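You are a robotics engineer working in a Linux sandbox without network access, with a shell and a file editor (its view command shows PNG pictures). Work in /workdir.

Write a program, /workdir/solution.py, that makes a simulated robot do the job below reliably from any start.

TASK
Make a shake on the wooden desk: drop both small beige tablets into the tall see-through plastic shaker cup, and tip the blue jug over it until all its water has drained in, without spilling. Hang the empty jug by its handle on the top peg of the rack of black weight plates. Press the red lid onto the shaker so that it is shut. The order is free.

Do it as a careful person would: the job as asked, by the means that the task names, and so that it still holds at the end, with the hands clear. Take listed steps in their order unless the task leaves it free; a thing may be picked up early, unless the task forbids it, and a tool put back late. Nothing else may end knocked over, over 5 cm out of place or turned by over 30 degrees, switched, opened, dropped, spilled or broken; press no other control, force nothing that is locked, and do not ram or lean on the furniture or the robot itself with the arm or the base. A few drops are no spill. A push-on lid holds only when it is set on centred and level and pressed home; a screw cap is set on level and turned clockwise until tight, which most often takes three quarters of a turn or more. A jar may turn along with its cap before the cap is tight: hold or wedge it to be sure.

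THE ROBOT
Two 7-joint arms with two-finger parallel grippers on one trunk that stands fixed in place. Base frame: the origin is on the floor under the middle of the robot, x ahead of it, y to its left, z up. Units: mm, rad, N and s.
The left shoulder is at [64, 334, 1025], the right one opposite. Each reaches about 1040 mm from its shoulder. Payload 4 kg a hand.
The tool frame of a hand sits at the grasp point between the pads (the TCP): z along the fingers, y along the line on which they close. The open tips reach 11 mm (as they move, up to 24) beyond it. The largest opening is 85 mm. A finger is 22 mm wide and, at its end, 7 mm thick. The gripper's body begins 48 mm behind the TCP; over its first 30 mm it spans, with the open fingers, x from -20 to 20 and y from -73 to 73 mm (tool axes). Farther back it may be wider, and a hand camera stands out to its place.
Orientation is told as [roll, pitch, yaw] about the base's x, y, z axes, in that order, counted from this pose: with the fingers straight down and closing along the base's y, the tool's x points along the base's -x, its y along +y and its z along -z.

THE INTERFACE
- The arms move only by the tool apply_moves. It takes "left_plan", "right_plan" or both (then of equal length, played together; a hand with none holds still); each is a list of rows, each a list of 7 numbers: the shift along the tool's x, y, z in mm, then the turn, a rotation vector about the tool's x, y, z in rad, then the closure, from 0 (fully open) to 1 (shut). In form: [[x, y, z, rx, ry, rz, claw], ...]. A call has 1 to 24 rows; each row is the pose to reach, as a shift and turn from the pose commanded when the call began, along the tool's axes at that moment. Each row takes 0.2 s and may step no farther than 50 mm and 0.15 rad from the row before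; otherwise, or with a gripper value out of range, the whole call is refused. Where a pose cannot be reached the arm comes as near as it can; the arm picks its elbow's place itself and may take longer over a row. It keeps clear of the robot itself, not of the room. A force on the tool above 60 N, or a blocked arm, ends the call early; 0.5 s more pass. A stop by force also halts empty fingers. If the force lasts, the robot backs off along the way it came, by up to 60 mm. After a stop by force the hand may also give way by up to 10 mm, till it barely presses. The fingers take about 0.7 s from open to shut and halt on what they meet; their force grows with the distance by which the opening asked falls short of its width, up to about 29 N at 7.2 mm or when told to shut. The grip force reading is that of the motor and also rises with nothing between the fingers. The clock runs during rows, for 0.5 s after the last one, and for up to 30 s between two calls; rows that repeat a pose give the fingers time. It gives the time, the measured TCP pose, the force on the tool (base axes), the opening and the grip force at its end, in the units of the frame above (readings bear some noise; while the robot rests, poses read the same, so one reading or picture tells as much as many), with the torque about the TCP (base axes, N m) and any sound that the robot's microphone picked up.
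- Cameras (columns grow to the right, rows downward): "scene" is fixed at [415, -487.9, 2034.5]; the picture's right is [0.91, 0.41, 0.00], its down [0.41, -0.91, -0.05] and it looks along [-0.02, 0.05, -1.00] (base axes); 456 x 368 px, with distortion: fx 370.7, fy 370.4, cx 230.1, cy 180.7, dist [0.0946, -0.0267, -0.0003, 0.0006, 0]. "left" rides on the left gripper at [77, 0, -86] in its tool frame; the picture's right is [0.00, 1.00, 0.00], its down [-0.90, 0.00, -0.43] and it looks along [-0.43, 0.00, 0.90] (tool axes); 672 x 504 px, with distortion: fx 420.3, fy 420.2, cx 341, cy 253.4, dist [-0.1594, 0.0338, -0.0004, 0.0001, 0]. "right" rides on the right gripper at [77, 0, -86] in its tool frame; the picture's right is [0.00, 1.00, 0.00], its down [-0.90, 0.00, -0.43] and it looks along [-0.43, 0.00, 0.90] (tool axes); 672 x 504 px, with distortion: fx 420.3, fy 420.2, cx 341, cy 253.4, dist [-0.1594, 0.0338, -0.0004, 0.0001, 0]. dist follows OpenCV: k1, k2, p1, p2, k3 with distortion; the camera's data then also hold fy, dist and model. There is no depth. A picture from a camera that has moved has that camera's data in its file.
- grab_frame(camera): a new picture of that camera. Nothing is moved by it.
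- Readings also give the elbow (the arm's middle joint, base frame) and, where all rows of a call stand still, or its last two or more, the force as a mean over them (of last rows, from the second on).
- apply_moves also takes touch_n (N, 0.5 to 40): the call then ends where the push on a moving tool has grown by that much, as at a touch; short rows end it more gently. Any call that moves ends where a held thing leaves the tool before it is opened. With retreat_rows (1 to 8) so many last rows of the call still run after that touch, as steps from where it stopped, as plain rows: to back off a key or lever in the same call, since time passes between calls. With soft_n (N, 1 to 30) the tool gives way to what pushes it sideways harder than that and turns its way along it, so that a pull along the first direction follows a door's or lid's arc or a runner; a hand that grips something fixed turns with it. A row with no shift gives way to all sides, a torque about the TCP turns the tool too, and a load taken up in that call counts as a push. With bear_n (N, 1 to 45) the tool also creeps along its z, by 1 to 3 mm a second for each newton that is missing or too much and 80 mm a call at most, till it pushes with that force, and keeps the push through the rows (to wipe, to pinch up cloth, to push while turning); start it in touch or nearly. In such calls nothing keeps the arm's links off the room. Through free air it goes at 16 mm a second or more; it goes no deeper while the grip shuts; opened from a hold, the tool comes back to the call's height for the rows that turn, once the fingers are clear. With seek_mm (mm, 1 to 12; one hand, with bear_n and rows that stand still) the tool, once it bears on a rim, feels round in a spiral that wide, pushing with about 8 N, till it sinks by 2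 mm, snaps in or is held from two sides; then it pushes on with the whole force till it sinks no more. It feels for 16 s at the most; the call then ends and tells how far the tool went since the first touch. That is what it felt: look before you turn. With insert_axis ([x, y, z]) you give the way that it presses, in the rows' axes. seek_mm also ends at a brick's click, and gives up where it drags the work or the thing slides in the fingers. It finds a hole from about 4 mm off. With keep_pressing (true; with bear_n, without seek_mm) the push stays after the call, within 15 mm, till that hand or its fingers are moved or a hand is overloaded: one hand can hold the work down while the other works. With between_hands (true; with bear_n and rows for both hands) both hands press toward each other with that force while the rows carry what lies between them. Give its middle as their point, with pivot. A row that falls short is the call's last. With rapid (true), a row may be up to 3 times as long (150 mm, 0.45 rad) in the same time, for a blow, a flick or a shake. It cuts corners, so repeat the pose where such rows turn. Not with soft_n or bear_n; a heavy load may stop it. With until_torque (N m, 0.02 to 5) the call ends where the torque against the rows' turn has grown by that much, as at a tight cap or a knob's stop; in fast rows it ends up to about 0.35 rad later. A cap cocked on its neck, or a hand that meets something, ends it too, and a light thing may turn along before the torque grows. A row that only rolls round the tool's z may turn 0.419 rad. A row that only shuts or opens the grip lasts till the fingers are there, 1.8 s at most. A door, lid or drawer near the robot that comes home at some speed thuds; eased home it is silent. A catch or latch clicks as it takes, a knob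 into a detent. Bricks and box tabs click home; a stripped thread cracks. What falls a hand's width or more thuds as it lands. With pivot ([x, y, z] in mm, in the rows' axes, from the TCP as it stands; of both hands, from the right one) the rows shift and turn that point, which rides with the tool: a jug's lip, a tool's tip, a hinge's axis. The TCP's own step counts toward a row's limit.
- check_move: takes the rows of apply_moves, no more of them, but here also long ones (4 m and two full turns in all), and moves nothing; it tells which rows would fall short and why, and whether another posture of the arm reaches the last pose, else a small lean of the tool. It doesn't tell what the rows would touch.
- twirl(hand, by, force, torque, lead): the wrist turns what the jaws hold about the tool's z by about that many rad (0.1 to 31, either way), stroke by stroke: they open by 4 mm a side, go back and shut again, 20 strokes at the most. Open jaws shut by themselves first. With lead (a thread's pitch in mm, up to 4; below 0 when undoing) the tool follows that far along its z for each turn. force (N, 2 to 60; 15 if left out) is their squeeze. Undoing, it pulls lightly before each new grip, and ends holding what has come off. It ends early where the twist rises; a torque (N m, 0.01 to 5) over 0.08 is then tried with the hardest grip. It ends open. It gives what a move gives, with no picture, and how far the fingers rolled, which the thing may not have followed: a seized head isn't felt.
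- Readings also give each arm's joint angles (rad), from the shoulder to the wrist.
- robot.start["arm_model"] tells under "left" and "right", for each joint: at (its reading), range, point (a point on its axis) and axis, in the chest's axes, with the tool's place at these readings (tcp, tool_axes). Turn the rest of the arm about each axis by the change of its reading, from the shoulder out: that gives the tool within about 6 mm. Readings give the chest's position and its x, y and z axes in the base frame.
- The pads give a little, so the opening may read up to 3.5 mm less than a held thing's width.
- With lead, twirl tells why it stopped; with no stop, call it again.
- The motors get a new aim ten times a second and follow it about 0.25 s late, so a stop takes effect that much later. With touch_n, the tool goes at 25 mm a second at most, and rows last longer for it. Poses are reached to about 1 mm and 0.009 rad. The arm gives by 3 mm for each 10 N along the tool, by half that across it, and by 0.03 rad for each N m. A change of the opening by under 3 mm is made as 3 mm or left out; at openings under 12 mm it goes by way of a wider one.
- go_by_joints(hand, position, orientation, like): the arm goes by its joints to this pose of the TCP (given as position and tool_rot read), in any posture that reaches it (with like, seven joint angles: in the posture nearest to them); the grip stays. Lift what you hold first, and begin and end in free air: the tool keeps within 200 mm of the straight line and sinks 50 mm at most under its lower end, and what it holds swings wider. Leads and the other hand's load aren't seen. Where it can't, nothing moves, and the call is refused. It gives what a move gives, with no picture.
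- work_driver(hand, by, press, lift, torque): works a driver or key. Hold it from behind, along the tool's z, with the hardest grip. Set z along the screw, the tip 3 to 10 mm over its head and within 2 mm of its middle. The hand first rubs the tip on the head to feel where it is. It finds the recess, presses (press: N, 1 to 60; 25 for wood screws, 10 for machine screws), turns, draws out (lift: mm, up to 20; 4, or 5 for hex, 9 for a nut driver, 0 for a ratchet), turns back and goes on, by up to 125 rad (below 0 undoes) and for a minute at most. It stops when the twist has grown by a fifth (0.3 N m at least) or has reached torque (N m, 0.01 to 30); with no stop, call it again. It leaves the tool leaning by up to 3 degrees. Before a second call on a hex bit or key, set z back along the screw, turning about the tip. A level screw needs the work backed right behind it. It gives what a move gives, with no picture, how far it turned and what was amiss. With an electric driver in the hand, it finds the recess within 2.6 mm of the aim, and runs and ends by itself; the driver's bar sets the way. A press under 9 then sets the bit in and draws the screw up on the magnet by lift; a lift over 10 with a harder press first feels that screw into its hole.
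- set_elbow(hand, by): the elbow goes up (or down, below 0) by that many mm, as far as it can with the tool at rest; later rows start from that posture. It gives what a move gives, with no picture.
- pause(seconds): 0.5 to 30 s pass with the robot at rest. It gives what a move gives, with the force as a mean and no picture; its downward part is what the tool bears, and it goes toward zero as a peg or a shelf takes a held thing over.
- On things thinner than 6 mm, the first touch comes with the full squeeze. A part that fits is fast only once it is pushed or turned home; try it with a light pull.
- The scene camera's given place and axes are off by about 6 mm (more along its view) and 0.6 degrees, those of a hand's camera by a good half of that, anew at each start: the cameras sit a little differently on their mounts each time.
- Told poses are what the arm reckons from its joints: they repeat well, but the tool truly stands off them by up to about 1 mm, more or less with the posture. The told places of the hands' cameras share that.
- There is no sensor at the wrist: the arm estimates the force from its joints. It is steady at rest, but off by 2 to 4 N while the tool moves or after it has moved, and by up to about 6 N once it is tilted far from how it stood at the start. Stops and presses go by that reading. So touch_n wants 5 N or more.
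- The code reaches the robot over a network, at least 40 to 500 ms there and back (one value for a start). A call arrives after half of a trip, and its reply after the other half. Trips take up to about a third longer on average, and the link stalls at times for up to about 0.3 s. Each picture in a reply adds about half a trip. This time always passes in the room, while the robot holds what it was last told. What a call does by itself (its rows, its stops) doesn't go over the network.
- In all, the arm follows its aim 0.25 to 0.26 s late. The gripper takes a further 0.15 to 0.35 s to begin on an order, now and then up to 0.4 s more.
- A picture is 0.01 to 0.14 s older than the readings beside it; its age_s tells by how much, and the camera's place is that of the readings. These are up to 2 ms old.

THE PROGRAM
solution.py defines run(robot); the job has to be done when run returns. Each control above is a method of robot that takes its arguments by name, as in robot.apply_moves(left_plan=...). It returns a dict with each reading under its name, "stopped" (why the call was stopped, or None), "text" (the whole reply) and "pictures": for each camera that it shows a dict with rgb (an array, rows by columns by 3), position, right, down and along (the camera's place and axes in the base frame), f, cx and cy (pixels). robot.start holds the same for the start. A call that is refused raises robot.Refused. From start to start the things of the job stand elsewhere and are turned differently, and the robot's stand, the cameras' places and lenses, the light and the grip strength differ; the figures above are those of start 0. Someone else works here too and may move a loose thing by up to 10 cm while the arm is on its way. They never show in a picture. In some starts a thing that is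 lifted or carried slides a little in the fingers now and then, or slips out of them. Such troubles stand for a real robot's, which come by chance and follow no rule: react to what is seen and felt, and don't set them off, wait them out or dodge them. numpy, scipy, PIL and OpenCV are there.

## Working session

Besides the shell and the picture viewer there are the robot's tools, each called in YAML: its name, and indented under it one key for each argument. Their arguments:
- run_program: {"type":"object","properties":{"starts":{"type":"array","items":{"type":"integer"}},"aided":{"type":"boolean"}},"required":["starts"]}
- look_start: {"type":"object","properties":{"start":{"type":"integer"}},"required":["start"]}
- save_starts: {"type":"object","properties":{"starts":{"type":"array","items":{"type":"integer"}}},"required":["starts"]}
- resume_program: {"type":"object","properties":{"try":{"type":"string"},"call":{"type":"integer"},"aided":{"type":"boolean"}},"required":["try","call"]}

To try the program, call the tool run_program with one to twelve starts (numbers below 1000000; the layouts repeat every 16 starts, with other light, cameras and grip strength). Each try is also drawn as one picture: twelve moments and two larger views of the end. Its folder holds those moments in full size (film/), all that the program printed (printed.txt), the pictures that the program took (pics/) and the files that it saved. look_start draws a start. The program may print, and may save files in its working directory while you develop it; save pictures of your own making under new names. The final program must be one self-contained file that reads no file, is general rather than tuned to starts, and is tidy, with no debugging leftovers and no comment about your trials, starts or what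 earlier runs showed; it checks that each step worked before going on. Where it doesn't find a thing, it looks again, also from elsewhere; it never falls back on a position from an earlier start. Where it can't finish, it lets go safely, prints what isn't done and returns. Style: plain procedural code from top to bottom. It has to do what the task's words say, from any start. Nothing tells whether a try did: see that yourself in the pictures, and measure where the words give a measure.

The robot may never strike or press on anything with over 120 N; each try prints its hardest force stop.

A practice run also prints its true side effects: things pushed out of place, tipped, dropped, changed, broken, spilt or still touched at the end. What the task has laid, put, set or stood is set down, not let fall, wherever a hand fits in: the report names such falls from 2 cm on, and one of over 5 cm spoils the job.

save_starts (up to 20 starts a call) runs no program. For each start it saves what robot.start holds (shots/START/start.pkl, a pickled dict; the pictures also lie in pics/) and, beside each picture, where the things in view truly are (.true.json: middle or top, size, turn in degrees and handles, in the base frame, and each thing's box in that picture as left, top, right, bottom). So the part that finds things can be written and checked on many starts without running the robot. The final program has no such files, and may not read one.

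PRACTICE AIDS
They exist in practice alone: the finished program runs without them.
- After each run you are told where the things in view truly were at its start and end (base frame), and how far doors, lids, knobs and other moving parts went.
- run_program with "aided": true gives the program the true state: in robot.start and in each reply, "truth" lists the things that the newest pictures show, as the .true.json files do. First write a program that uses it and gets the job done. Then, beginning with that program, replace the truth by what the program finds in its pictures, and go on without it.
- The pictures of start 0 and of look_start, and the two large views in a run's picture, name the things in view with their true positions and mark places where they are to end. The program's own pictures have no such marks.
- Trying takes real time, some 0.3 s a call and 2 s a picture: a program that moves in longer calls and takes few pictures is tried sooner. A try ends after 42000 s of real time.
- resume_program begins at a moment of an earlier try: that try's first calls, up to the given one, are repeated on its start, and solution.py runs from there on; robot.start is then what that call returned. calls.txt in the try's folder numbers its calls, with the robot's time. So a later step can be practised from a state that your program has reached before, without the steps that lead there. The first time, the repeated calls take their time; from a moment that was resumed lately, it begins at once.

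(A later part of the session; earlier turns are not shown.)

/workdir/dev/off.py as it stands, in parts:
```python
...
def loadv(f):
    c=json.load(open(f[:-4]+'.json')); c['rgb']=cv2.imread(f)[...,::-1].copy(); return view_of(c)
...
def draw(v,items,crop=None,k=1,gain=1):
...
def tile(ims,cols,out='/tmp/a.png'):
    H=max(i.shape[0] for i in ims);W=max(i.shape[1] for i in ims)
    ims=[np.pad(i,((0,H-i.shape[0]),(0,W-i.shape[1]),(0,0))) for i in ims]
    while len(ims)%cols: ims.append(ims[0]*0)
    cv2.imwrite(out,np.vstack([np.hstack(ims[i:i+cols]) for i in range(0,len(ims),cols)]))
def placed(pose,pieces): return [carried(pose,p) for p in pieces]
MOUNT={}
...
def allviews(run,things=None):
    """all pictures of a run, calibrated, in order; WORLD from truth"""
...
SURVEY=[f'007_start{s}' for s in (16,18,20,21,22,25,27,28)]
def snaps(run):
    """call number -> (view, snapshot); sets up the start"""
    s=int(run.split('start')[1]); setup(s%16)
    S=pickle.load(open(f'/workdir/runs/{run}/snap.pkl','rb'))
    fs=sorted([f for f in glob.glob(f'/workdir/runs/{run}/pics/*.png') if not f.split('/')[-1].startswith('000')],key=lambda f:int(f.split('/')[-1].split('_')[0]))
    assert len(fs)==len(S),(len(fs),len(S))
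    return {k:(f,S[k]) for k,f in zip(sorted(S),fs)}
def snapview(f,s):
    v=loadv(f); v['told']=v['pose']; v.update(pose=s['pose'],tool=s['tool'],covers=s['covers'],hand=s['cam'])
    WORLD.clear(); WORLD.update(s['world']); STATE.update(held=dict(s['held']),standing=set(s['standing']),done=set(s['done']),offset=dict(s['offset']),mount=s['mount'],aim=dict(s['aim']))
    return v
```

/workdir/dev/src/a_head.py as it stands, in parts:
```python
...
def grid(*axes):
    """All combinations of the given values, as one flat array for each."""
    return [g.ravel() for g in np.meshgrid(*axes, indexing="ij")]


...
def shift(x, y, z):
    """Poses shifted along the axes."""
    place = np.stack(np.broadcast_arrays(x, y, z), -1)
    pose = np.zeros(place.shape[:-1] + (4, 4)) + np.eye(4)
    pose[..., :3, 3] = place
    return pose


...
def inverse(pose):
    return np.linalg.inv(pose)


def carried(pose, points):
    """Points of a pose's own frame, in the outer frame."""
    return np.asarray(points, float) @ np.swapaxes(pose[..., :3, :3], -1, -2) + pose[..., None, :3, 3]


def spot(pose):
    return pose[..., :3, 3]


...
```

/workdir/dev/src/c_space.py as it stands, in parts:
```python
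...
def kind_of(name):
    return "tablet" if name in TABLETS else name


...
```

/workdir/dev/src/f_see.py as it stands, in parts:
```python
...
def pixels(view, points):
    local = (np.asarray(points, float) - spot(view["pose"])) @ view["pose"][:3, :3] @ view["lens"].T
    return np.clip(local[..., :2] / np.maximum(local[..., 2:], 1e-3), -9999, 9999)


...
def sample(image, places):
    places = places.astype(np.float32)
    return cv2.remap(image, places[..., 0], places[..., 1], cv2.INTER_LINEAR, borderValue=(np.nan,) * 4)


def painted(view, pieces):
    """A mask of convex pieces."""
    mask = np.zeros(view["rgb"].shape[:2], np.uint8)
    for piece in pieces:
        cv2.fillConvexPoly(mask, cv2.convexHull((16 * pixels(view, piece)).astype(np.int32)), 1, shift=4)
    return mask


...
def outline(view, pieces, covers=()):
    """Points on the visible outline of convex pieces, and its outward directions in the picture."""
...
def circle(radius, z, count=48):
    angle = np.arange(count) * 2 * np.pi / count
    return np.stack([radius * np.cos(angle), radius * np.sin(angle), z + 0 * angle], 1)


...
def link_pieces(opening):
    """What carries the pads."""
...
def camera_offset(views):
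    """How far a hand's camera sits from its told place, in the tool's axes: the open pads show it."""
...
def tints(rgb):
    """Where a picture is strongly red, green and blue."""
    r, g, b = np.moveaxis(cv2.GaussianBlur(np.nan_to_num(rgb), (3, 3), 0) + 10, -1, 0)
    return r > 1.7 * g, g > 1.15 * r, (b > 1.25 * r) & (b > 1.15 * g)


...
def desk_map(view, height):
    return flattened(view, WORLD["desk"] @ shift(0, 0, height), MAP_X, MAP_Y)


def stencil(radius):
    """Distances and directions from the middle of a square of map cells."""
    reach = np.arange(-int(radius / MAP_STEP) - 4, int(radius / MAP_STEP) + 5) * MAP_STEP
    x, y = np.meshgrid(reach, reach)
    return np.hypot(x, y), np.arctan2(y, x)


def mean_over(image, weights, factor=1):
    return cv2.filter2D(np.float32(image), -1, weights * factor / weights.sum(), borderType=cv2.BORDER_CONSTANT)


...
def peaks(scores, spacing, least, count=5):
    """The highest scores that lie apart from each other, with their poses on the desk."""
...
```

resume_program:
  try: "008_start0"
  call: 19
  aided: true

```text
start 0: the program ran to its end; ended at 84 s after 34 calls; force stops 0; side effects: none; picture: runs/010_start0/film.png
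truly, at the start (base frame, mm): whey tablet middle [417.0, -690.0, 788.0], turned 100.0 degrees; shaker top [317.0, -692.0, 788.0], turned 148.0 degrees; whey tablet middle [685.0, -702.0, 788.0], turned 35.0 degrees; milk jug middle [516.0, -723.0, 830.0], turned 141.0 degrees; shaker cup middle [317.0, -692.0, 855.0], turned 148.0 degrees; plate tree top peg top [635.0, -120.0, 1132.0], turned -90.0 degrees; weight plate middle [677.0, -120.0, 1117.0], turned -90.0 degrees; weight plate middle [703.0, -120.0, 1117.0], turned -90.0 degrees; weight plate middle [668.0, -120.0, 897.0], turned -90.0 degrees
truly, at the end (base frame, mm): whey tablet middle [417.0, -690.0, 788.0], turned 100.0 degrees; shaker top [317.0, -692.0, 788.0], turned 148.0 degrees; whey tablet middle [686.0, -699.0, 788.0], turned 31.0 degrees; milk jug middle [516.0, -723.0, 830.0], turned 141.0 degrees; shaker cup middle [317.0, -692.0, 855.0], turned 148.0 degrees; plate tree top peg top [635.0, -120.0, 1132.0], turned -90.0 degrees; model castle wall middle [570.0, -1030.0, 870.0], turned -180.0 degrees; spray booth middle [570.0, -1063.0, 944.0], turned 180.0 degrees
truly, parts that move: spray booth lamp switch slides from 0 (shut) to 16 (open) mm: 0 at the start, 0 to 0 on the way, 0 at the end; spray booth fan switch slides from 0 (shut) to 16 (open) mm: 0 at the start, 0 to 0 on the way, 0 at the end; card shredder power switch slides from 0 (shut) to 16 (open) mm: 0 at the start, 0 to 0 on the way, 0 at the end
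[([417.0, -690.0, 788.0], [30.0, 30.0, 16.0]), ([685.0, -702.0, 788.0], [30.0, 30.0, 16.0])]
29 (35.9, 0.0) (29.7, 0.5) (29.7, 0.6, None) [([417.0, -690.0, 788.0], [30.0, 30.0, 16.0]), ([686.0, -697.0, 802.0], [30.0, 30.0, 16.0])]
28.5 (36.5, 0.0) (29.7, 1.5) (29.7, 1.5, None) [([417.0, -690.0, 788.0], [30.0, 30.0, 16.0]), ([686.0, -698.0, 803.0], [30.0, 30.0, 16.0])]
28 (36.5, 0.1) (29.7, 2.8) (28.4, 0.0, None) [([417.0, -690.0, 788.0], [30.0, 30.0, 16.0]), ([686.0, -697.0, 788.0], [30.0, 30.0, 16.0])]
27.5 (36.5, 0.0) (28.9, 2.8) (28.9, 3.1, None) [([417.0, -690.0, 788.0], [30.0, 30.0, 16.0]), ([685.0, -696.0, 802.0], [30.0, 30.0, 16.0])]
27 (36.5, 0.1) (28.4, 6.2) (28.4, 6.2, None) [([417.0, -690.0, 788.0], [30.0, 30.0, 16.0]), ([685.0, -695.0, 802.0], [30.0, 30.0, 16.0])]
26.5 (35.9, 0.0) (28.4, 5.5) (28.4, 5.5, None) [([417.0, -690.0, 788.0], [30.0, 30.0, 16.0]), ([685.0, -695.0, 802.0], [30.0, 30.0, 16.0])]
[([417.0, -690.0, 788.0], [30.0, 30.0, 16.0]), ([686.0, -699.0, 788.0], [30.0, 30.0, 16.0])]
```

```bash
cd /workdir && cat > dev/w1.py <<'E'
exec(open('/workdir/dev/off.py').read())
for run in ('008_start0','008_start13'):
    S=snaps(run)
    for h in HANDS:
        v=loadv(f'/workdir/runs/{run}/pics/000_{h}.png'); v['told']=v['pose']; v['tool']=v['pose']@inverse(MOUNT[h])
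        o,sh=camera_offset([v]); print(run,h,'start',o,'%.2f'%sh)
        n=0
        for k,(f,s) in S.items():
            if s['cam']==h and s['opening']>84 and n<12:
                v=snapview(f,s); o,sh=camera_offset([v]); print('   ',k,o,'%.2f'%sh); n+=1
E
python3 dev/w1.py
```

```text
008_start0 right start [ 9.01  4.89 -9.31] 0.43
    8 [ 4.35 -0.93 -4.42] 0.49
    10 [ 0.83  0.77 -0.09] 0.67
    12 [ 0.84  0.84 -0.12] 0.76
    14 [ 4.36  2.6  -4.22] 0.44
    16 [ 0.8   0.82 -0.05] 0.63
    32 [ 0.75  0.78 -0.02] 0.80
    47 [0.85 0.76 0.04] 0.66
    50 [0.78 0.78 0.14] 0.76
    78 [0.08 0.52 1.43] 0.50
    81 [0.77 0.82 0.18] 0.63
    84 [0.77 0.79 0.13] 0.80
    87 [0.76 0.82 0.08] 0.78
008_start0 left start [-3.93  1.07  0.23] 0.83
    3 [-3.9   1.08  0.23] 0.82
008_start13 right start [ 0.57 -2.31  3.63] 0.64
    283 [10.02 -7.94 -9.27] 0.28
    286 [ 0.42 -2.04  2.34] 0.53
    298 [-0.48 -2.32  2.79] 0.42
    301 [ 0.2  -1.99  3.59] 0.57
    304 [ 0.23 -2.01  3.35] 0.54
    342 [ 4.05 -3.94 -0.67] 0.36
    345 [ 0.25 -2.05  3.44] 0.60
    348 [ 4.   -3.94 -0.56] 0.38
    350 [ 0.21 -2.02  3.44] 0.61
    353 [-3.33 -0.15  7.97] 0.37
    355 [ 0.2  -2.    3.48] 0.59
    358 [-3.31 -0.14  8.4 ] 0.34
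008_start13 left start [ 4.02 -2.79 -3.39] 0.67
    4 [ 4.08 -2.51 -3.45] 0.78
    6 [ 4.16 -2.48 -3.53] 0.43
    8 [ 4.14 -2.48 -3.51] 0.51
    11 [ 4.12 -2.49 -3.46] 0.72
    21 [ 4.12 -2.49 -3.38] 0.76
    31 [ 4.12 -2.49 -3.44] 0.74
    42 [ 4.13 -2.5  -3.4 ] 0.72
    45 [ 4.21 -2.49 -3.76] 0.61
    47 [ 4.2  -2.48 -3.68] 0.47
    49 [ 4.13 -2.48 -3.43] 0.74
    60 [ 4.12 -2.48 -3.42] 0.78
    71 [ 4.14 -2.51 -3.42] 0.71
```

```bash
cd /workdir && cat > dev/w2.py <<'E'
exec(open('/workdir/dev/off.py').read())
def camera_offset2(view):
    view = dict(view, pose=inverse(view["tool"]) @ view["told"], covers=[])
    trials = np.stack(grid(*[np.arange(-11, 11.1)] * 3), 1)
    points, outward = outline(view, LOOKS["pads"][0], link_pieces(85))
    places, light = pixels(view, points + trials[:, None]), np.log(view["rgb"].mean(-1) + 25)
    scores = np.nansum(np.clip(sample(light, places + 2 * outward) - sample(light, places - 2 * outward), -0.4, 0.4), 1)
    found=[]
    for _ in range(4):
        best=trials[np.argmax(scores)]
        scores[np.linalg.norm(trials-best,axis=1)<3]=-np.inf
        guess = shift(*best)
        pose, share = fit([view], "pads", guess, (3, 3, 3, 0, 0, 0), (4, 3, 2), placed(guess, link_pieces(85)))
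        found.append((share,-spot(pose)))
    return max(found,key=lambda p:p[0])
G={}
for run in ['008_start0','008_start13']:
    S=snaps(run)
    for k,(f,s) in S.items():
        if s['cam'] in HANDS and s['opening']>84: G.setdefault((run,s['cam']),[]).append(f)
for run in SURVEY:
    for h in HANDS: G[run,h]=sorted(glob.glob(f'/workdir/runs/{run}/pics/*_{h}.png'))
for (run,h),fs in G.items():
    R=[]; t=time.time()
    for f in fs[:25]:
        v=loadv(f); v['told']=v['pose']; v['tool']=v['pose']@inverse(MOUNT[h])
        o,sh=camera_offset([v]); s2,o2=camera_offset2(v); R.append((sh,o,s2,o2))
    best=max(R,key=lambda r:r[2])[3]
    print(run,h,len(R),best,'old bad',['%.2f'%r[0] for r in R if np.linalg.norm(r[1]-best)>1],'new bad',['%.2f/%.1f'%(r[2],np.linalg.norm(r[3]-best)) for r in R if np.linalg.norm(r[3]-best)>1],'min good %.2f'%min(r[2] for r in R if np.linalg.norm(r[3]-best)<=1),'%.1f'%((time.time()-t)/len(R)))
E
python3 dev/w2.py
```

```text
008_start0 left 1 [-3.91  1.08  0.24] old bad [] new bad [] min good 0.82 0.3
008_start0 right 25 [ 0.81  0.82 -0.02] old bad ['0.49', '0.44', '0.50', '0.46'] new bad ['0.41/5.8', '0.51/3.0'] min good 0.54 0.2
008_start13 left 25 [ 4.02 -2.77 -3.37] old bad [] new bad [] min good 0.45 0.2
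008_start13 right 25 [ 0.38 -2.3   3.79] old bad ['0.30', '0.17', '0.37', '0.33', '0.38', '0.33', '0.39', '0.33', '0.38', '0.39'] new bad ['0.47/18.1', '0.44/6.6', '0.39/5.9', '0.57/1.3', '0.33/6.0', '0.38/6.2', '0.34/5.8', '0.40/1.7', '0.34/5.9', '0.42/17.2', '0.65/1.1', '0.36/6.0', '0.39/6.0', '0.60/1.3'] min good 0.45 0.2
007_start16 right 5 [ 2.97  0.99 -5.63] old bad ['0.42'] new bad [] min good 0.46 0.2
007_start16 left 1 [-3.04 -1.65  3.29] old bad [] new bad [] min good 0.79 0.2
007_start18 right 5 [ 1.34 -3.1  -1.88] old bad [] new bad [] min good 0.64 0.2
007_start18 left 1 [ 1.03  2.49 -8.68] old bad [] new bad [] min good 0.72 0.2
007_start20 right 3 [4.71 2.16 1.47] old bad ['0.47'] new bad ['0.45/5.5'] min good 0.81 0.2
007_start20 left 3 [-0.62 -0.48  0.22] old bad [] new bad [] min good 0.56 0.2
007_start21 right 4 [ 1.07 -0.78 -3.49] old bad ['0.38', '0.51'] new bad ['0.40/6.0'] min good 0.59 0.2
007_start21 left 2 [ 3.11 -2.81 -1.77] old bad [] new bad [] min good 0.54 0.2
007_start22 right 2 [ 2.59 -4.05 -2.77] old bad ['0.44'] new bad ['0.48/1.7'] min good 0.85 0.2
007_start22 left 4 [-0.23 -4.16 -1.46] old bad ['0.58', '0.43', '0.62'] new bad ['0.41/1.0', '0.50/1.0'] min good 0.59 0.2
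007_start25 right 5 [ 2.4  -1.33 -1.58] old bad [] new bad [] min good 0.58 0.2
007_start25 left 1 [-1.79 -4.15 -4.24] old bad [] new bad [] min good 0.77 0.2
007_start27 right 2 [ 2.15 -2.22 -5.51] old bad ['0.36'] new bad ['0.50/4.3'] min good 0.68 0.2
007_start27 left 4 [-6.36 -3.4   3.47] old bad [] new bad [] min good 0.55 0.3
007_start28 right 3 [ 4.43 -1.86 -2.07] old bad ['0.62', '0.45'] new bad ['0.65/5.9', '0.50/2.7'] min good 0.88 0.2
007_start28 left 3 [-1.22 -5.59 -3.59] old bad [] new bad ['0.51/1.9'] min good 0.62 0.2
```

```bash
cd /workdir && grep -v '^      \[' runs/008_start13/printed.txt | awk '/===== pour/{f=1} f' | head -150 | cut -c1-170 | grep -v 'apply' | head -120
```

```text
===== pour [] t=554
  -- take ['jug'] t=554
  begin right 220/30 cost 6.2
#283 look right [ 0.4 -2.   3.4] 
    seen: jug [-312.5  -87.6] err[ 0.  -0.6 -0.4] moved1.9 | tablet 2 [-402.3  -33.5] err[ 5.8 -1.6] moved5.3
#286 look right [ 0.4 -2.   3.4] 
#289 look right [ 0.4 -2.   3.4] ('jug', [826.0, -151.0, 849.0], -6.0, 0)
      fit jug 0.82 [ 0.8 -0.5 -1.8]
    grip change (tool axes) [-0.2  0.1  2. ] [-0.6 -0.4 -0.1] tilt 0.6
  -- set_down ['right'] t=590
#292 look right [ 0.4 -2.   3.4] ('jug', [775.0, -203.0, 864.0], -91.0, 1)
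      fit jug 0.68 [ 1.2  0.8 -1.5]
      fit jug 0.76 [-17.  -14.6   0.8]
    grip change (tool axes) [-0.7  0.1  1.3] [ 1.9  0.8 -3.6] tilt 1.0
#298 look right [ 0.3 -2.   3.4] 
    seen: jug [-360.1  -89.2] err[-1.5  0.3 -0.5] moved0.9 | lid [-560.1 -219.7] err moved2.7 | tablet 2 [-402.4  -31. ] err[4.  0.1] moved2.5
  -- take ['jug'] t=602
  begin right 340/30 cost 2.0
#301 look right [ 0.2 -2.   3.4] 
    seen: jug [-359.1  -91.4] err[ 0.9 -0.6 -0.4] moved2.4 | tablet 2 [-402.5  -35. ] err[ 6.7 -2.8] moved4.0
#304 look right [ 0.2 -2.   3.4] 
#307 look right [ 0.2 -2.   3.4] ('jug', [775.0, -202.0, 849.0], -94.0, 0)
      fit jug 0.70 [-2.5 -0.1 -1.1]
      fit jug 0.73 [19.1 -7.8  1. ]
    grip change (tool axes) [0.  0.  1.4] [0.3 1.3 0.4] tilt 1.3
#310 look right [ 0.2 -2.   3.4] ('jug', [657.0, -410.0, 993.0], -90.0, 1)
    seen: cup [-515.   -84.1] err[ 1.7 -0. ] moved4.1 | tablet 2 [-406.1  -36.9] err[ 5.5 -6.7] moved4.0
  -- tip ['right'] t=634
#311 look right [ 0.2 -2.   3.4] ('jug', [657.0, -410.0, 993.0], -90.0, 1)
      fit jug 0.71 [-0.2 -0.3  0.1]
    grip change (tool axes) [ 0.1  0.  -0. ] [0.2 0.  0.2] tilt 0.4
    seen: cup [-515.   -84.1] err[ 1.7 -0. ] moved0.1 | tablet 2 [-405.8  -37. ] err[ 5.8 -6.6] moved0.3
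#313 look right [ 0.2 -2.   3.4] ('jug', [661.0, -387.0, 991.0], -90.0, 13)
      fit jug 0.74 [0.4 0.6 0.1]
    grip change (tool axes) [ 0.   0.1 -0.1] [-0.4 -0.1 -0.1] tilt 12.2
    seen: cup [-515.4  -84.3] err[ 1.6 -0.5] moved0.5 | lid [-557.4 -224.9] err moved5.9 | tablet 2 [-408.3  -35.4] err[ 2.9 -7.2] moved3.0
#315 look right [ 0.2 -2.   3.4] ('jug', [660.0, -377.0, 985.0], -90.0, 26)
      fit jug 0.80 [-0.1 -0.1 -0.1]
    grip change (tool axes) [-0.  -0.1  0.1] [-0.1  0.   0.1] tilt 25.0
    seen: cup [-515.5  -83.8] err[ 1.1 -0.2] moved0.6 | lid [-557.7 -224.9] err moved0.3
#317 look right [ 0.2 -2.   3.4] ('jug', [660.0, -376.0, 989.0], -90.0, 39)
      fit jug 0.68 [-1.1 -1.4 -0.3]
      fit jug 0.67 [21.  -9.1  2.2]
      fit jug 0.74 [-22.6   6.9   3.2]
    grip change (tool axes) [-0.1 -0.1  0.4] [0.6 0.1 0.2] tilt 37.6
#319 look right [ 0.2 -2.   3.4] ('jug', [661.0, -375.0, 986.0], -90.0, 50)
      fit jug 0.74 [-0.9 -0.8  0.4]
    grip change (tool axes) [ 0.2 -0.1 -0.3] [0.5 0.3 0.4] tilt 48.5
#321 look right [ 0.2 -2.   3.4] ('jug', [661.0, -372.0, 986.0], -89.0, 62)
      fit jug 0.76 [-0.4 -0.5 -0.1]
    grip change (tool axes) [-0.1  0.2  0. ] [0.5 0.2 0.1] tilt 59.4
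#323 look right [ 0.2 -2.   3.4] ('jug', [661.0, -363.0, 993.0], -88.0, 77)
      fit jug 0.48 [-5.   3.1  1.2]
      fit jug 0.42 [ 7.1 -6.   2.3]
      fit jug 0.69 [ 8.9 -3.1  0.7]
      fit jug 0.11 [-9.2  9.6  5.9]
      fit jug 0.71 [-8.9  1.7  1.8]
    grip change (tool axes) [ 0.8 -0.4 -0.9] [  0.7 -24.    0.1] tilt 97.5
#325 look right [ 0.2 -2.   3.4] ('jug', [668.0, -348.0, 992.0], -82.0, 75)
      fit jug 0.72 [-0.8 -1.  -0.1]
    grip change (tool axes) [-0.  -0.   0.1] [0.7 0.3 0.5] tilt 94.3
#327 look right [ 0.2 -2.   3.4] ('jug', [668.0, -332.0, 1002.0], 17.0, 90)
      fit jug 0.66 [-1.3 -1.6  0.5]
      fit jug 0.69 [-12.2   5.8   0.1]
      fit jug 0.69 [-22.4   6.3   4.1]
      fit jug 0.72 [ 9.  -1.9 -0.7]
    grip change (tool axes) [-0.3  0.4  1. ] [-0.6 24.1 -0.1] tilt 87.4
#330 look right [ 0.2 -2.   3.4] ('jug', [662.0, -311.0, 1018.0], 90.0, 121)
      fit jug 0.70 [ 1.   0.6 -0.1]
    grip change (tool axes) [-0.1  0.2  0.1] [-0.4 -0.5 -0.1] tilt 118.6
#333 look right [ 0.2 -2.   3.4] ('jug', [661.0, -413.0, 994.0], -90.0, 3)
  brought set the jug down cost 23.6 47
  -- set_down ['right'] t=691
#336 look right [ 0.2 -2.   3.4] ('jug', [761.0, -127.0, 865.0], 161.0, 2)
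      fit jug 0.62 [ 2.7 -0.6 -2.1]
      fit jug 0.64 [18.8 -6.4  0.1]
      fit jug 0.52 [-10.    3.3  -1.6]
      fit jug 0.37 [ 35.1 -11.9   6.2]
      fit jug 0.56 [-10.6   3.    0.9]
    grip change (tool axes) [-0.9  0.1  1.5] [-0.7  2.6  1.1] tilt 2.7
#342 look right [ 0.2 -2.   3.5] 
    seen: jug [-323.5  -53.1] err[-2.2  0.5  0. ] moved4.0 | tablet 2 [-404.8  -30.6] err[ 2.  -1.3] moved6.0
===== hang [] t=705
  -- take ['jug'] t=705
  begin right 220/15 cost 3.0
#345 look right [ 0.2 -2.   3.5] 
    seen: 
  -- withdraw ['right'] t=712
  begin right 0/180 cost 0.9
#348 look right [ 0.2 -2.   3.6] 
    seen: jug [-325.3  -54.2] err[-2.6 -1.4 -0.4] moved-1.0 | lid [-562.  -222.1] err moved5.1 | tablet 2 [-406.3  -31.3] err[ 1.5 -2.9] moved1.6
  begin right 220/15 cost 3.1
#350 look right [ 0.2 -2.   3.6] 
    seen: 
  -- withdraw ['right'] t=733
  begin right 0/180 cost 1.0
#353 look right [ 0.2 -2.   3.7] 
    seen: jug [-325.4  -54.1] err[-2.8 -1.4 -0.3] moved-1.0 | lid [-562.  -221.8] err moved0.3 | tablet 2 [-407.3  -31.2] err[ 0.7 -3.5] moved1.0
  begin right 220/15 cost 3.1
#355 look right [ 0.2 -2.   3.6] 
    seen: 
  -- withdraw ['right'] t=755
  begin right 0/180 cost 1.0
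#358 look right [ 0.2 -2.   3.7] 
    seen: jug [-325.4  -54.3] err[-2.7 -1.6 -0.3] moved-1.0 | lid [-562.1 -222.2] err moved0.4 | tablet 2 [-406.4  -32. ] err[ 1.9 -3.4] moved1.2
  begin right 220/15 cost 3.1
#360 look right [ 0.2 -2.   3.6] 
    seen: 
  -- withdraw ['right'] t=776
  begin right 0/180 cost 1.0
#363 look right [ 0.2 -2.   3.7] 
    seen: jug [-325.5  -54.2] err[-2.8 -1.5 -0.4] moved-1.0 | lid [-562.3 -222.1] err moved0.2 | tablet 2 [-407.3  -31.5] err[ 0.9 -3.7] moved1.0
  begin right 220/15 cost 3.1
```

```bash
cd /workdir && cat > dev/w3.py <<'E'
exec(open('/workdir/dev/off.py').read())
run=sys.argv[1]; S=snaps(run); ims=[]
for k in map(int,sys.argv[2:]):
    f,s=S[k]; v=snapview(f,s); h=s['cam']
    P=v['tool']@inverse(s['held'][h][1]) if h in s['held'] else WORLD['jug']
    kind=kind_of(s['held'][h][0]) if h in s['held'] else 'jug'
    pts,_=outline(v,placed(P,LOOKS[kind][0]))
    im=draw(v,[(pts,(0,255,0))],k=0.75,gain=1.3); cv2.putText(im,f'#{k}',(5,25),0,0.8,(0,255,255),2); ims.append(im)
tile(ims,3)
E
python3 dev/w3.py 008_start13 289 307 313 321 323 330 336 345 283
```

```text
(no output)
```

View /tmp/a.png

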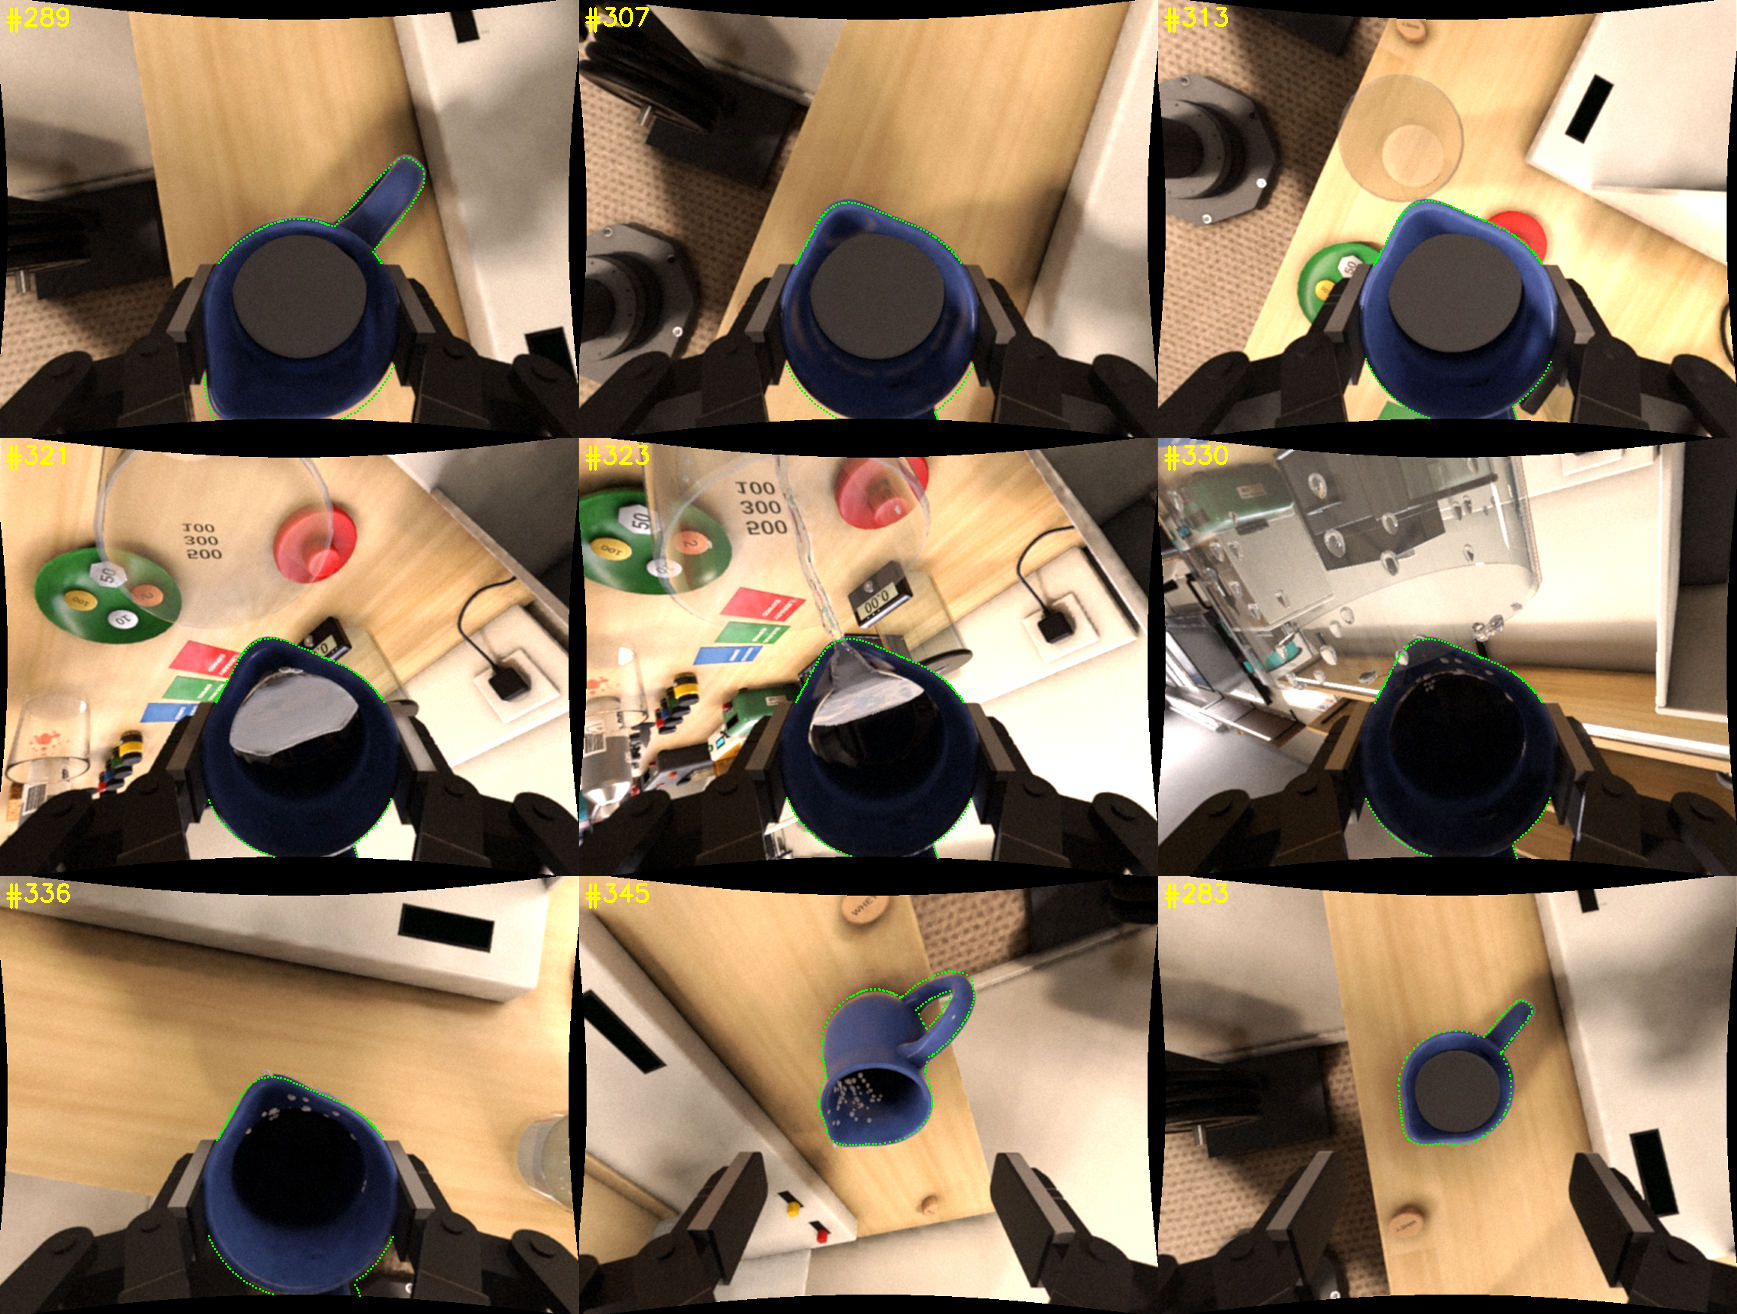

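```bash
cd /workdir && cat > dev/w4.py <<'E'
exec(open('/workdir/dev/off.py').read())
# colour statistics on the jug's outside and on the wood, over all views with a known standing jug
def stats(v,P):
    m=painted(v,placed(P,JUG_BODY)); m=cv2.erode(m,np.ones((7,7)))
    m&=1-painted(v,[carried(P,circle(33,100))]+list(v['covers']))
    m=(m>0)&np.isfinite(v['rgb'][...,0])
    if m.sum()<150: return None
    r,g,b=(cv2.GaussianBlur(np.nan_to_num(v['rgb']),(3,3),0)[m]+10).T
    w=desk_map(v,0); ok=np.isfinite(w[...,0])&(MAP_X<0)&(MAP_Y[:,None]<0)&(MAP_Y[:,None]>-190)
    wr,wg,wb=np.median(w[ok],0)+10
    return np.array([*np.percentile(b/r,[10,50]),*np.percentile(b/g,[10,50]),wb/wr,wb/wg,wr/wg])
for run in SURVEY:
    V=allviews(run); R={}
    for (k,h),v in V.items():
        if h=='scene' or k==0: continue
        x=stats(v,WORLD['jug'])
        if x is not None: R.setdefault(h,[]).append(x)
    for h in R: print(run,h,len(R[h]),np.min(R[h],0),np.max(R[h],0)[4:])
for run in ('008_start0','008_start13'):
    R={}
    for k,(f,s) in snaps(run).items():
        if 'jug' in s['standing'] and 'jug' in s['world']:
            v=snapview(f,s); x=stats(v,WORLD['jug'])
            if x is not None: R.setdefault(s['cam'],[]).append(x)
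    for h in R: print(run,h,len(R[h]),np.min(R[h],0),np.max(R[h],0)[4:])
S=snaps('008_start13'); v=snapview(*S[345]); print(stats(v,WORLD['jug']))
E
python3 dev/w4.py
```

```text
007_start16 right 3 [1.08 1.51 1.15 1.41 0.64 0.76 1.18] [0.66 0.77 1.19]
007_start18 right 3 [1.32 1.56 1.26 1.38 0.67 0.76 1.13] [0.68 0.77 1.13]
007_start20 left 2 [1.16 1.41 1.17 1.3  0.62 0.71 1.14] [0.62 0.71 1.16]
007_start20 right 1 [1.3  1.63 1.27 1.44 0.62 0.73 1.18] [0.62 0.73 1.18]
007_start21 right 2 [1.23 1.38 1.26 1.34 0.58 0.7  1.2 ] [0.59 0.72 1.21]
007_start21 left 1 [1.25 1.53 1.26 1.4  0.57 0.69 1.21] [0.57 0.69 1.21]
007_start22 left 2 [1.32 1.56 1.3  1.42 0.61 0.71 1.16] [0.62 0.72 1.17]
007_start22 right 1 [1.29 1.6  1.3  1.46 0.59 0.71 1.2 ] [0.59 0.71 1.2 ]
007_start25 right 3 [1.27 1.72 1.23 1.51 0.72 0.81 1.11] [0.74 0.82 1.12]
007_start27 left 2 [1.27 1.54 1.26 1.41 0.65 0.76 1.17] [0.66 0.77 1.17]
007_start27 right 1 [1.31 1.7  1.27 1.46 0.65 0.74 1.14] [0.65 0.74 1.14]
007_start28 right 1 [1.17 1.74 1.22 1.51 0.64 0.75 1.18] [0.64 0.75 1.18]
007_start28 left 1 [1.25 1.62 1.26 1.44 0.62 0.74 1.2 ] [0.62 0.74 1.2 ]
008_start0 right 16 [0.61 1.1  0.72 1.16 0.59 0.7  1.18] [0.68 0.79 1.2 ]
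008_start13 left 58 [1.2  1.54 1.2  1.38 0.63 0.71 1.09] [0.7  0.76 1.13]
008_start13 right 94 [0.52 0.68 0.66 0.83 0.54 0.68 1.24] [0.73 0.92 1.29]
[1.08 1.43 1.18 1.39 0.57 0.72 1.26]
```

```bash
cd /workdir && cat > dev/w5.py <<'E'
exec(open('/workdir/dev/off.py').read())
S=snaps('008_start13'); view=snapview(*S[345]); T=WORLD['jug']
blue=tints(view["rgb"])[2]
ims=[np.dstack([blue*255]*3).astype(np.uint8)]
for sc, guess in peaks(mean_over(tints(desk_map(view, 55))[2], stencil(40)[0] < 40), 60, 0.3, 3):
    body,sh = fit([view], "jug's body", guess, (15, 15, 0, 0, 0, 0), (25, 12, 6))
    print(sc,spot(guess)-spot(T),spot(body)-spot(T),sh)
    ims.append(draw(view,[(outline(view,placed(guess,LOOKS["jug's body"][0]))[0],(0,0,255)),(outline(view,placed(body,LOOKS["jug's body"][0]))[0],(0,255,0))]))
tile(ims,2)
E
python3 dev/w5.py
```

```text
0.7422777 [38.31 17.88  0.  ] [20.85 10.46  0.  ] 0.10606060606060606
0.6393136 [-21.96   6.3    0.  ] [-16.55   9.02   0.  ] 0.050761421319796954
```

View /tmp/a.png

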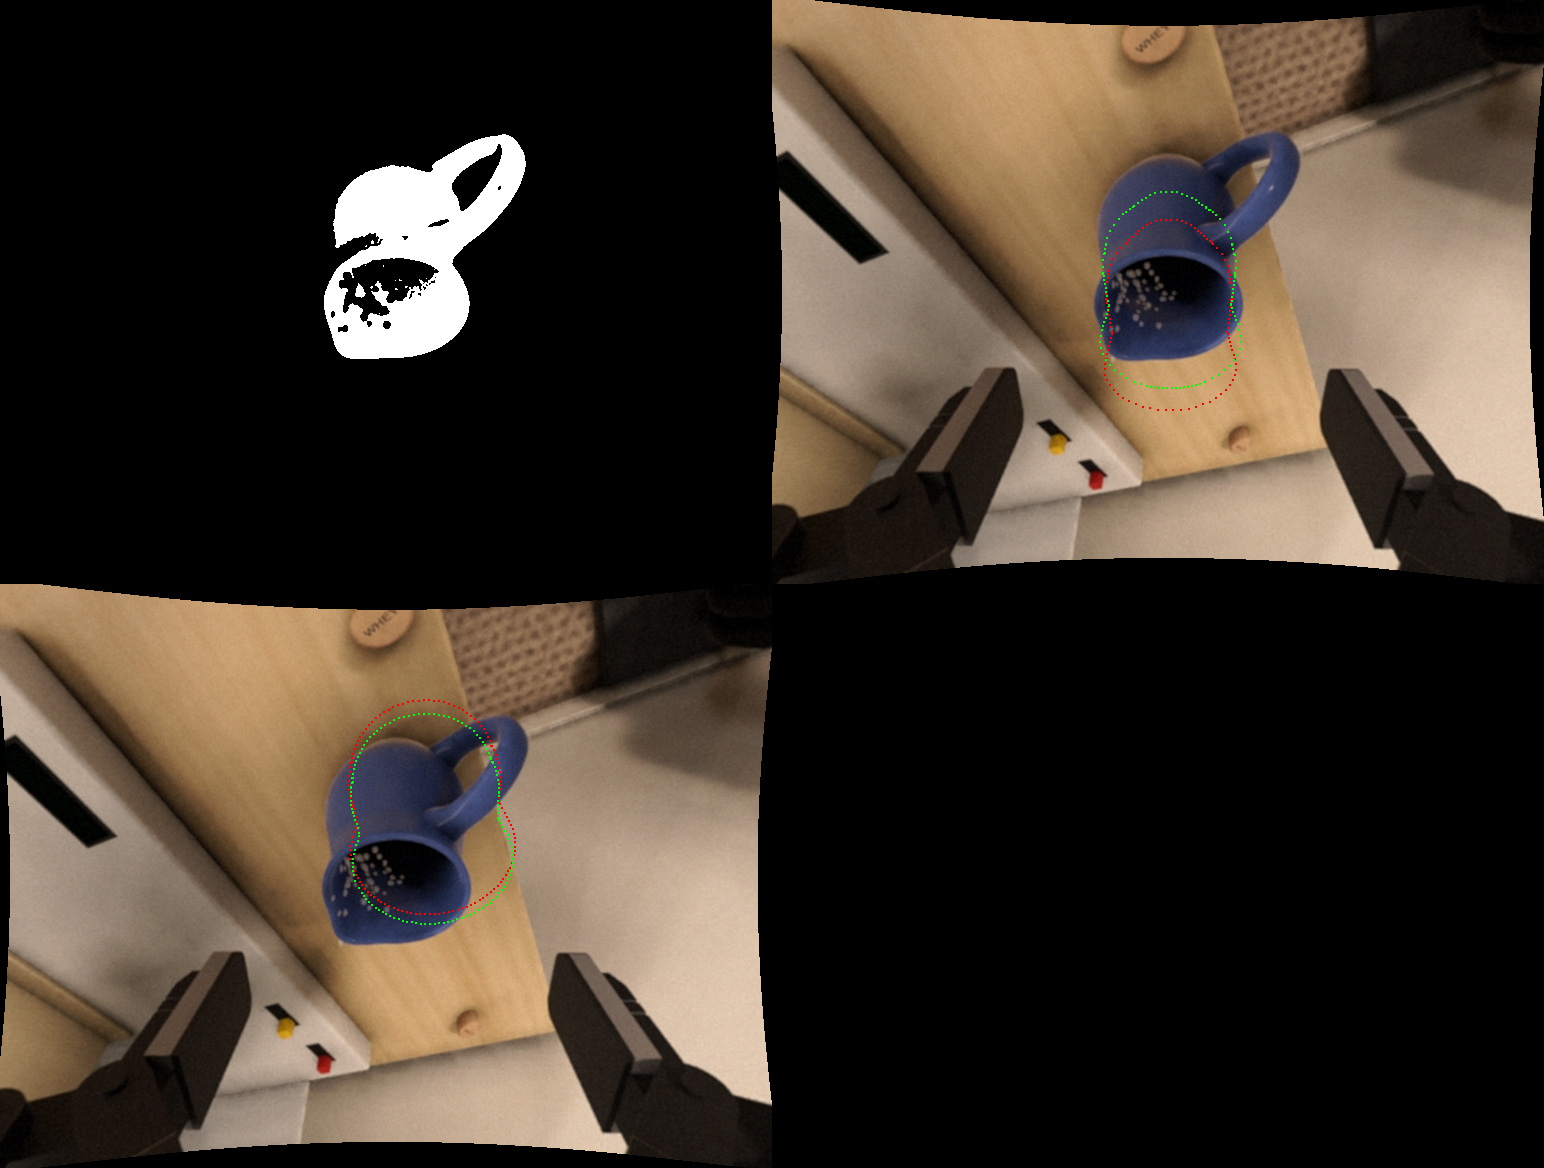

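```bash
cd /workdir && awk '/===== hang/{f=1} f' runs/008_start0/printed.txt | cut -c1-260 | grep -v '^      \[\]' | head -150
```

```text
===== hang [] t=269
  -- take ['jug'] t=269
  begin right 160/15 cost 1.4
#128 look right [0.8 0.8 0.1] 
      [0.79, 0.63, 0.44, 0.24, 0.22]
      [0.73]
    seen: jug [-359.  -54.] err[ 0.2  0.5 -0.2] moved1.0
#129 282.1 apply r rows4  desk[-352.9  -32.6  168.9] op85.3 F[-0.6 -1.7 -2.2] slack0.51 gap80  
#130 286.2 apply r rows14 touch desk[-359.3  -53.7   86.3] op85.3 F[ 0.6 -1.7  0.9] slack0.64 gap80  
#131 look right [0.8 0.8 0.1] 
#132 288.7 apply r rows2  desk[-359.2  -53.6   86.6] op62.1 F[ 0.5 -1.   1.4] slack0.64 gap80  
#133 290.7 apply r rows7  desk[-359.1  -53.1  106.8] op62.1 F[-0.7 -2.3 -1.3] slack0.62 gap80  
#134 look right [0.8 0.8 0.1] ('jug', [480.0, -711.0, 850.0], -86.0, 0)
      fit jug 0.81 [ 0.1  0.4 -0.6]
    grip change (tool axes) [0.5 0.  0.8] [ 0.3 -0.5  0.2] tilt 0.6
#135 292.6 apply r rows6  desk[-359.8  -54.1  147.2] op62.1 F[ 1.6 -1.  -3.8] slack0.55 gap80  
  brought the peg cost 0.7 27
#139 look right [0.8 0.8 0.1] ('jug', [515.0, -121.0, 1085.0], 90.0, 64)
      fit jug 0.71 [ 0.3  0.5 -0.3]
    grip change (tool axes) [-0.5 -0.1  0.2] [0.3 0.3 0.2] tilt 64.3
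      fit peg 0.80 [-0.8  1.7 -0.2]
#140 305.8 apply r rows6  desk[-300.5  478.2  304.3] op62.1 F[-1.9  0.9 -0.7] slack0.64 gap80  
#141 look right [0.8 0.8 0.1] ('jug', [537.0, -119.0, 1085.0], 90.0, 64)
#142 310.2 apply r rows19 touch desk[-236.6  477.9  304.1] op62.1 F[-2.4  1.5 -2. ] slack0.63 gap80  
#143 look right [0.8 0.8 0.1] ('jug', [601.0, -119.0, 1085.0], 90.0, 64)
#144 313.2 apply r rows23 touch desk[-236.4  478.7  299.7] op62.1 F[-3.8  0.2 -0.2] slack0.64 gap80 stopped in row 12 (right hand): the force on the tool changed by as much as was asked; the commanded pose now lies on the row's line, as far along as the tool g
#145 look right [0.8 0.8 0.1] ('jug', [602.0, -118.0, 1081.0], 91.0, 64)
#146 314.9 apply r rows2  desk[-236.4  478.8  299.8] op85.3 F[-2.1  0.   1.3] slack0.64 gap80  
#147 318.3 apply r rows14  desk[-244.2  395.3  317.2] op85.3 F[-2.8  1.1 -0.2] slack0.48 gap80  
#148 look right [0.8 0.8 0.1] ('jug', [601.0, -120.0, 1081.0], 90.0, 63)
===== close_shaker [] t=318
  -- take ['lid'] t=318
  begin right 240/0 cost 1.1
#151 look right [0.8 0.8 0.1] ('jug', [601.0, -120.0, 1081.0], 90.0, 63)
      [0.32, 0.31]
      [0.7, 0.07]
    seen: lid [-568.4 -220.8] err moved2.2
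#152 329.4 apply r rows4  desk[-568.  -220.5  123.8] op52.4 F[ 0.4 -0.1 -1. ] slack0.67 gap80  
#153 333.6 apply r rows14 touch desk[-568.4 -220.8   38.2] op52.4 F[ 0.3 -2.1  1.4] slack0.65 gap41  
#154 look right [0.8 0.8 0.1] ('jug', [601.0, -120.0, 1081.0], 90.0, 63)
#155 335.3 apply r rows2  desk[-568.4 -220.9   38.4] op31.6 F[ 0.3 -2.   1.6] slack0.65 gap41  
#156 337.6 apply r rows9  desk[-568.4 -221.2  118.7] op31.6 F[-0.1 -0.3 -1.9] slack0.67 gap77  
#157 look right [0.8 0.8 0.1] ('jug', [601.0, -120.0, 1081.0], 90.0, 63)
      fit lid 0.85 [0.4 0.9 2.2]
    grip change (tool axes) [ 0.8  0.3 -2.2] [0.5 0.4 0.1] tilt 0.8
#158 341.4 apply r rows15  desk[-525.7  -51.8  231.7] op31.6 F[-0.2 -0.1 -0.8] slack0.71 gap80  
  brought the shaker cost 0.1 1
#159 look right [0.8 0.8 0.1] ('jug', [601.0, -120.0, 1081.0], 90.0, 63)
      [0.87, 0.41, 0.4, 0.36, 0.34]
    seen: cup [-519.   -51.2] err[1.  1.8] moved6.6
#160 look right [0.8 0.8 0.1] ('jug', [601.0, -120.0, 1081.0], 90.0, 63)
      fit lid 0.84 [ 0.1 -0.  -0.2]
    grip change (tool axes) [0.2 0.1 0.2] [-0.  -0.3  0.1] tilt 0.5
      [0.86, 0.4, 0.4, 0.38, 0.35]
    seen: cup [-519.   -51.3] err[1.  1.7] moved0.1
#161 344.0 apply r rows7  desk[-519.2  -52.1  206.8] op31.6 F[ 0.8  0.1 -1.7] slack0.71 gap80  
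#162 look right [0.8 0.8 0.1] ('jug', [601.0, -120.0, 1081.0], 90.0, 63)
      fit lid 0.89 [0.  0.1 0.2]
    grip change (tool axes) [-0.  -0.1 -0.2] [-0.1  0.2  0.1] tilt 0.4
      [0.39]
    seen: 
#163 345.8 apply r rows5  desk[-519.4  -52.3  191.8] op31.6 F[0.1 1.  0.9] slack0.71 gap80  
#164 look right [0.8 0.8 0.1] ('jug', [601.0, -120.0, 1081.0], 90.0, 63)
#165 347.9 apply r rows16 touch desk[-519.4  -52.4  191.2] op31.6 F[1.9 0.9 2.2] slack0.71 gap80 stopped in row 7 (right hand): the force on the tool changed by as much as was asked; the commanded pose now lies on the row's line, as far along as the tool got 
#166 look right [0.8 0.8 0.1] ('jug', [601.0, -120.0, 1081.0], 90.0, 63)
#167 351.7 apply r rows15  desk[-518.8  -53.3  188.5] op31.6 F[-2.7  4.6 40.7] slack0.72 gap80  heard: snap
time_s: 351.7
left_position: [211.6, 412.7, 1134.6]
left_tool_rot: [0.005, 0.143, -2.639]
left_force: [0.3, 1.4, -0.9]
left_mean force: [0.34, 1.35, -0.75]
left_moment: [-0.22, 0.17, -0.14]
left_opening: 85.3
left_grip_force: 0.2
left_joint angles: [-0.463, -0.452, 0.019, 1.902, 0.009, 1.548, -0.021]
left_elbow: [-107.3, 253.1, 1403.0]
right_position: [318.2, -692.3, 968.5]
right_tool_rot: [0.011, -0.016, -1.831]
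right_force: [-2.7, 4.6, 40.7]
right_mean force: [-2.25, 4.22, 34.75]
right_moment: [0.67, 0.48, -0.01]
right_opening: 31.6
right_grip_force: 28.5
right_joint angles: [-0.812, 0.386, 0.197, 1.644, -0.077, 1.105, 2.337]
right_elbow: [166.0, -449.0, 1414.0]
right joints allow a turn about the tool's z of: [6.283, -1.92]
chest position: [-0.6, 1.1, 1024.8]
chest axes: [[1.0, 0.0, 0.0005], [0.0, 1.0, -0.001], [-0.0005, 0.001, 1.0]]
heard: snap
#168 look right [0.8 0.8 0.1] ('jug', [601.0, -120.0, 1081.0], 90.0, 63)
#169 354.0 apply r rows2  desk[-518.9  -53.4  188.6] op52.4 F[ 0.6 -1.9 -1.4] slack0.72 gap80  
#170 356.6 apply r rows10  desk[-519.5  -52.4  227.2] op51.6 F[-0.8 -0.5 -0.4] slack0.73 gap80  
lid: the right hand stopped short: out of reach
===== recover [] t=357
  -- withdraw ['right'] t=357
#171 359.7 apply r rows13  desk[-520.4  -51.6  366.8] op51.6 F[ 0.2 -0.8 -0.1] slack0.38 gap80  
===== close_shaker [] t=360
  -- take ['lid'] t=360
  begin right 240/0 cost 0.4
#173 363.1 apply r rows2  desk[-518.3  -51.6  275.5] op85.3 F[ 0.6 -1.8 -0.4] slack0.67 gap80  
#174 look right [0.8 0.8 0.1] ('jug', [601.0, -120.0, 1081.0], 90.0, 63)
      [0.65, 0.59, 0.56, 0.54, 0.42]
    seen: 
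  -- withdraw ['right'] t=363
#175 366.2 apply r rows10  desk[-518.7  -51.7  375.5] op85.3 F[-2.4  0.9 -0.3] slack0.35 gap80  
  begin right 0/180 cost 0.2
#177 look right [0.7 0.8 0.1] ('jug', [601.0, -120.0, 1081.0], 90.0, 63)
      [0.61, 0.5, 0.49, 0.49, 0.44]
    seen: 
  begin right 0/180 cost 0.4
#179 look right [0.8 0.8 0.1] ('jug', [601.0, -120.0, 1081.0], 90.0, 63)
      [0.54, 0.49, 0.45, 0.38, 0.27]
    seen: 
  begin right 0/180 cost 0.6
#182 look right [0.8 0.8 0.1] ('jug', [601.0, -120.0, 1081.0], 90.0, 63)
      [0.55, 0.51, 0.49, 0.47, 0.44]
    seen: 
  begin right 0/180 cost 0.1
#184 look right [0.8 0.8 0.2] ('jug', [601.0, -120.0, 1081.0], 90.0, 63)
      [0.78, 0.68, 0.66, 0.5, 0.49]
    seen: 
  begin right 0/180 cost 0.6
#189 look right [0.7 0.8 0.1] ('jug', [601.0, -120.0, 1081.0], 90.0, 63)
      [0.47, 0.43, 0.39, 0.35, 0.26]
    seen: 
  begin right 0/180 cost 1.0
#191 look right [0.7 0.8 0.2] ('jug', [601.0, -120.0, 1081.0], 90.0, 63)
      [0.79, 0.63, 0.59, 0.54, 0.45]
    seen: 
  begin right 0/180 cost 1.0
#193 look right [0.7 0.8 0.1] ('jug', [601.0, -120.0, 1081.0], 90.0, 63)
      [0.63, 0.52, 0.5, 0.49, 0.34]
    seen: 
lid: cannot find: lid
===== recover [] t=397
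  -- withdraw ['right'] t=397
#194 400.3 apply r rows13  desk[-308.1   60.   418.2] op85.3 F[ 1.6 -1.9 -1.8] slack0.57 gap80  
===== close_shaker [] t=400
  -- take ['lid'] t=400
  begin right 0/180 cost 0.3
#196 look right [0.8 0.8 0.1] ('jug', [601.0, -120.0, 1081.0], 90.0, 63)
      [0.6, 0.58, 0.45, 0.42, 0.37]
    seen: 
  begin right 0/180 cost 0.2
#198 look right [0.8 0.8 0.2] ('jug', [601.0, -120.0, 1081.0], 90.0, 63)
      [0.89, 0.52, 0.48, 0.31, 0.3]
    seen: cup [-518.9  -51.3] err[-0.9  1.7] moved0.1
  begin right 0/180 cost 0.5
#200 look right [0.8 0.8 0.1] ('jug', [601.0, -120.0, 1081.0], 90.0, 63)
      [0.56, 0.49, 0.47, 0.4, 0.4]
```

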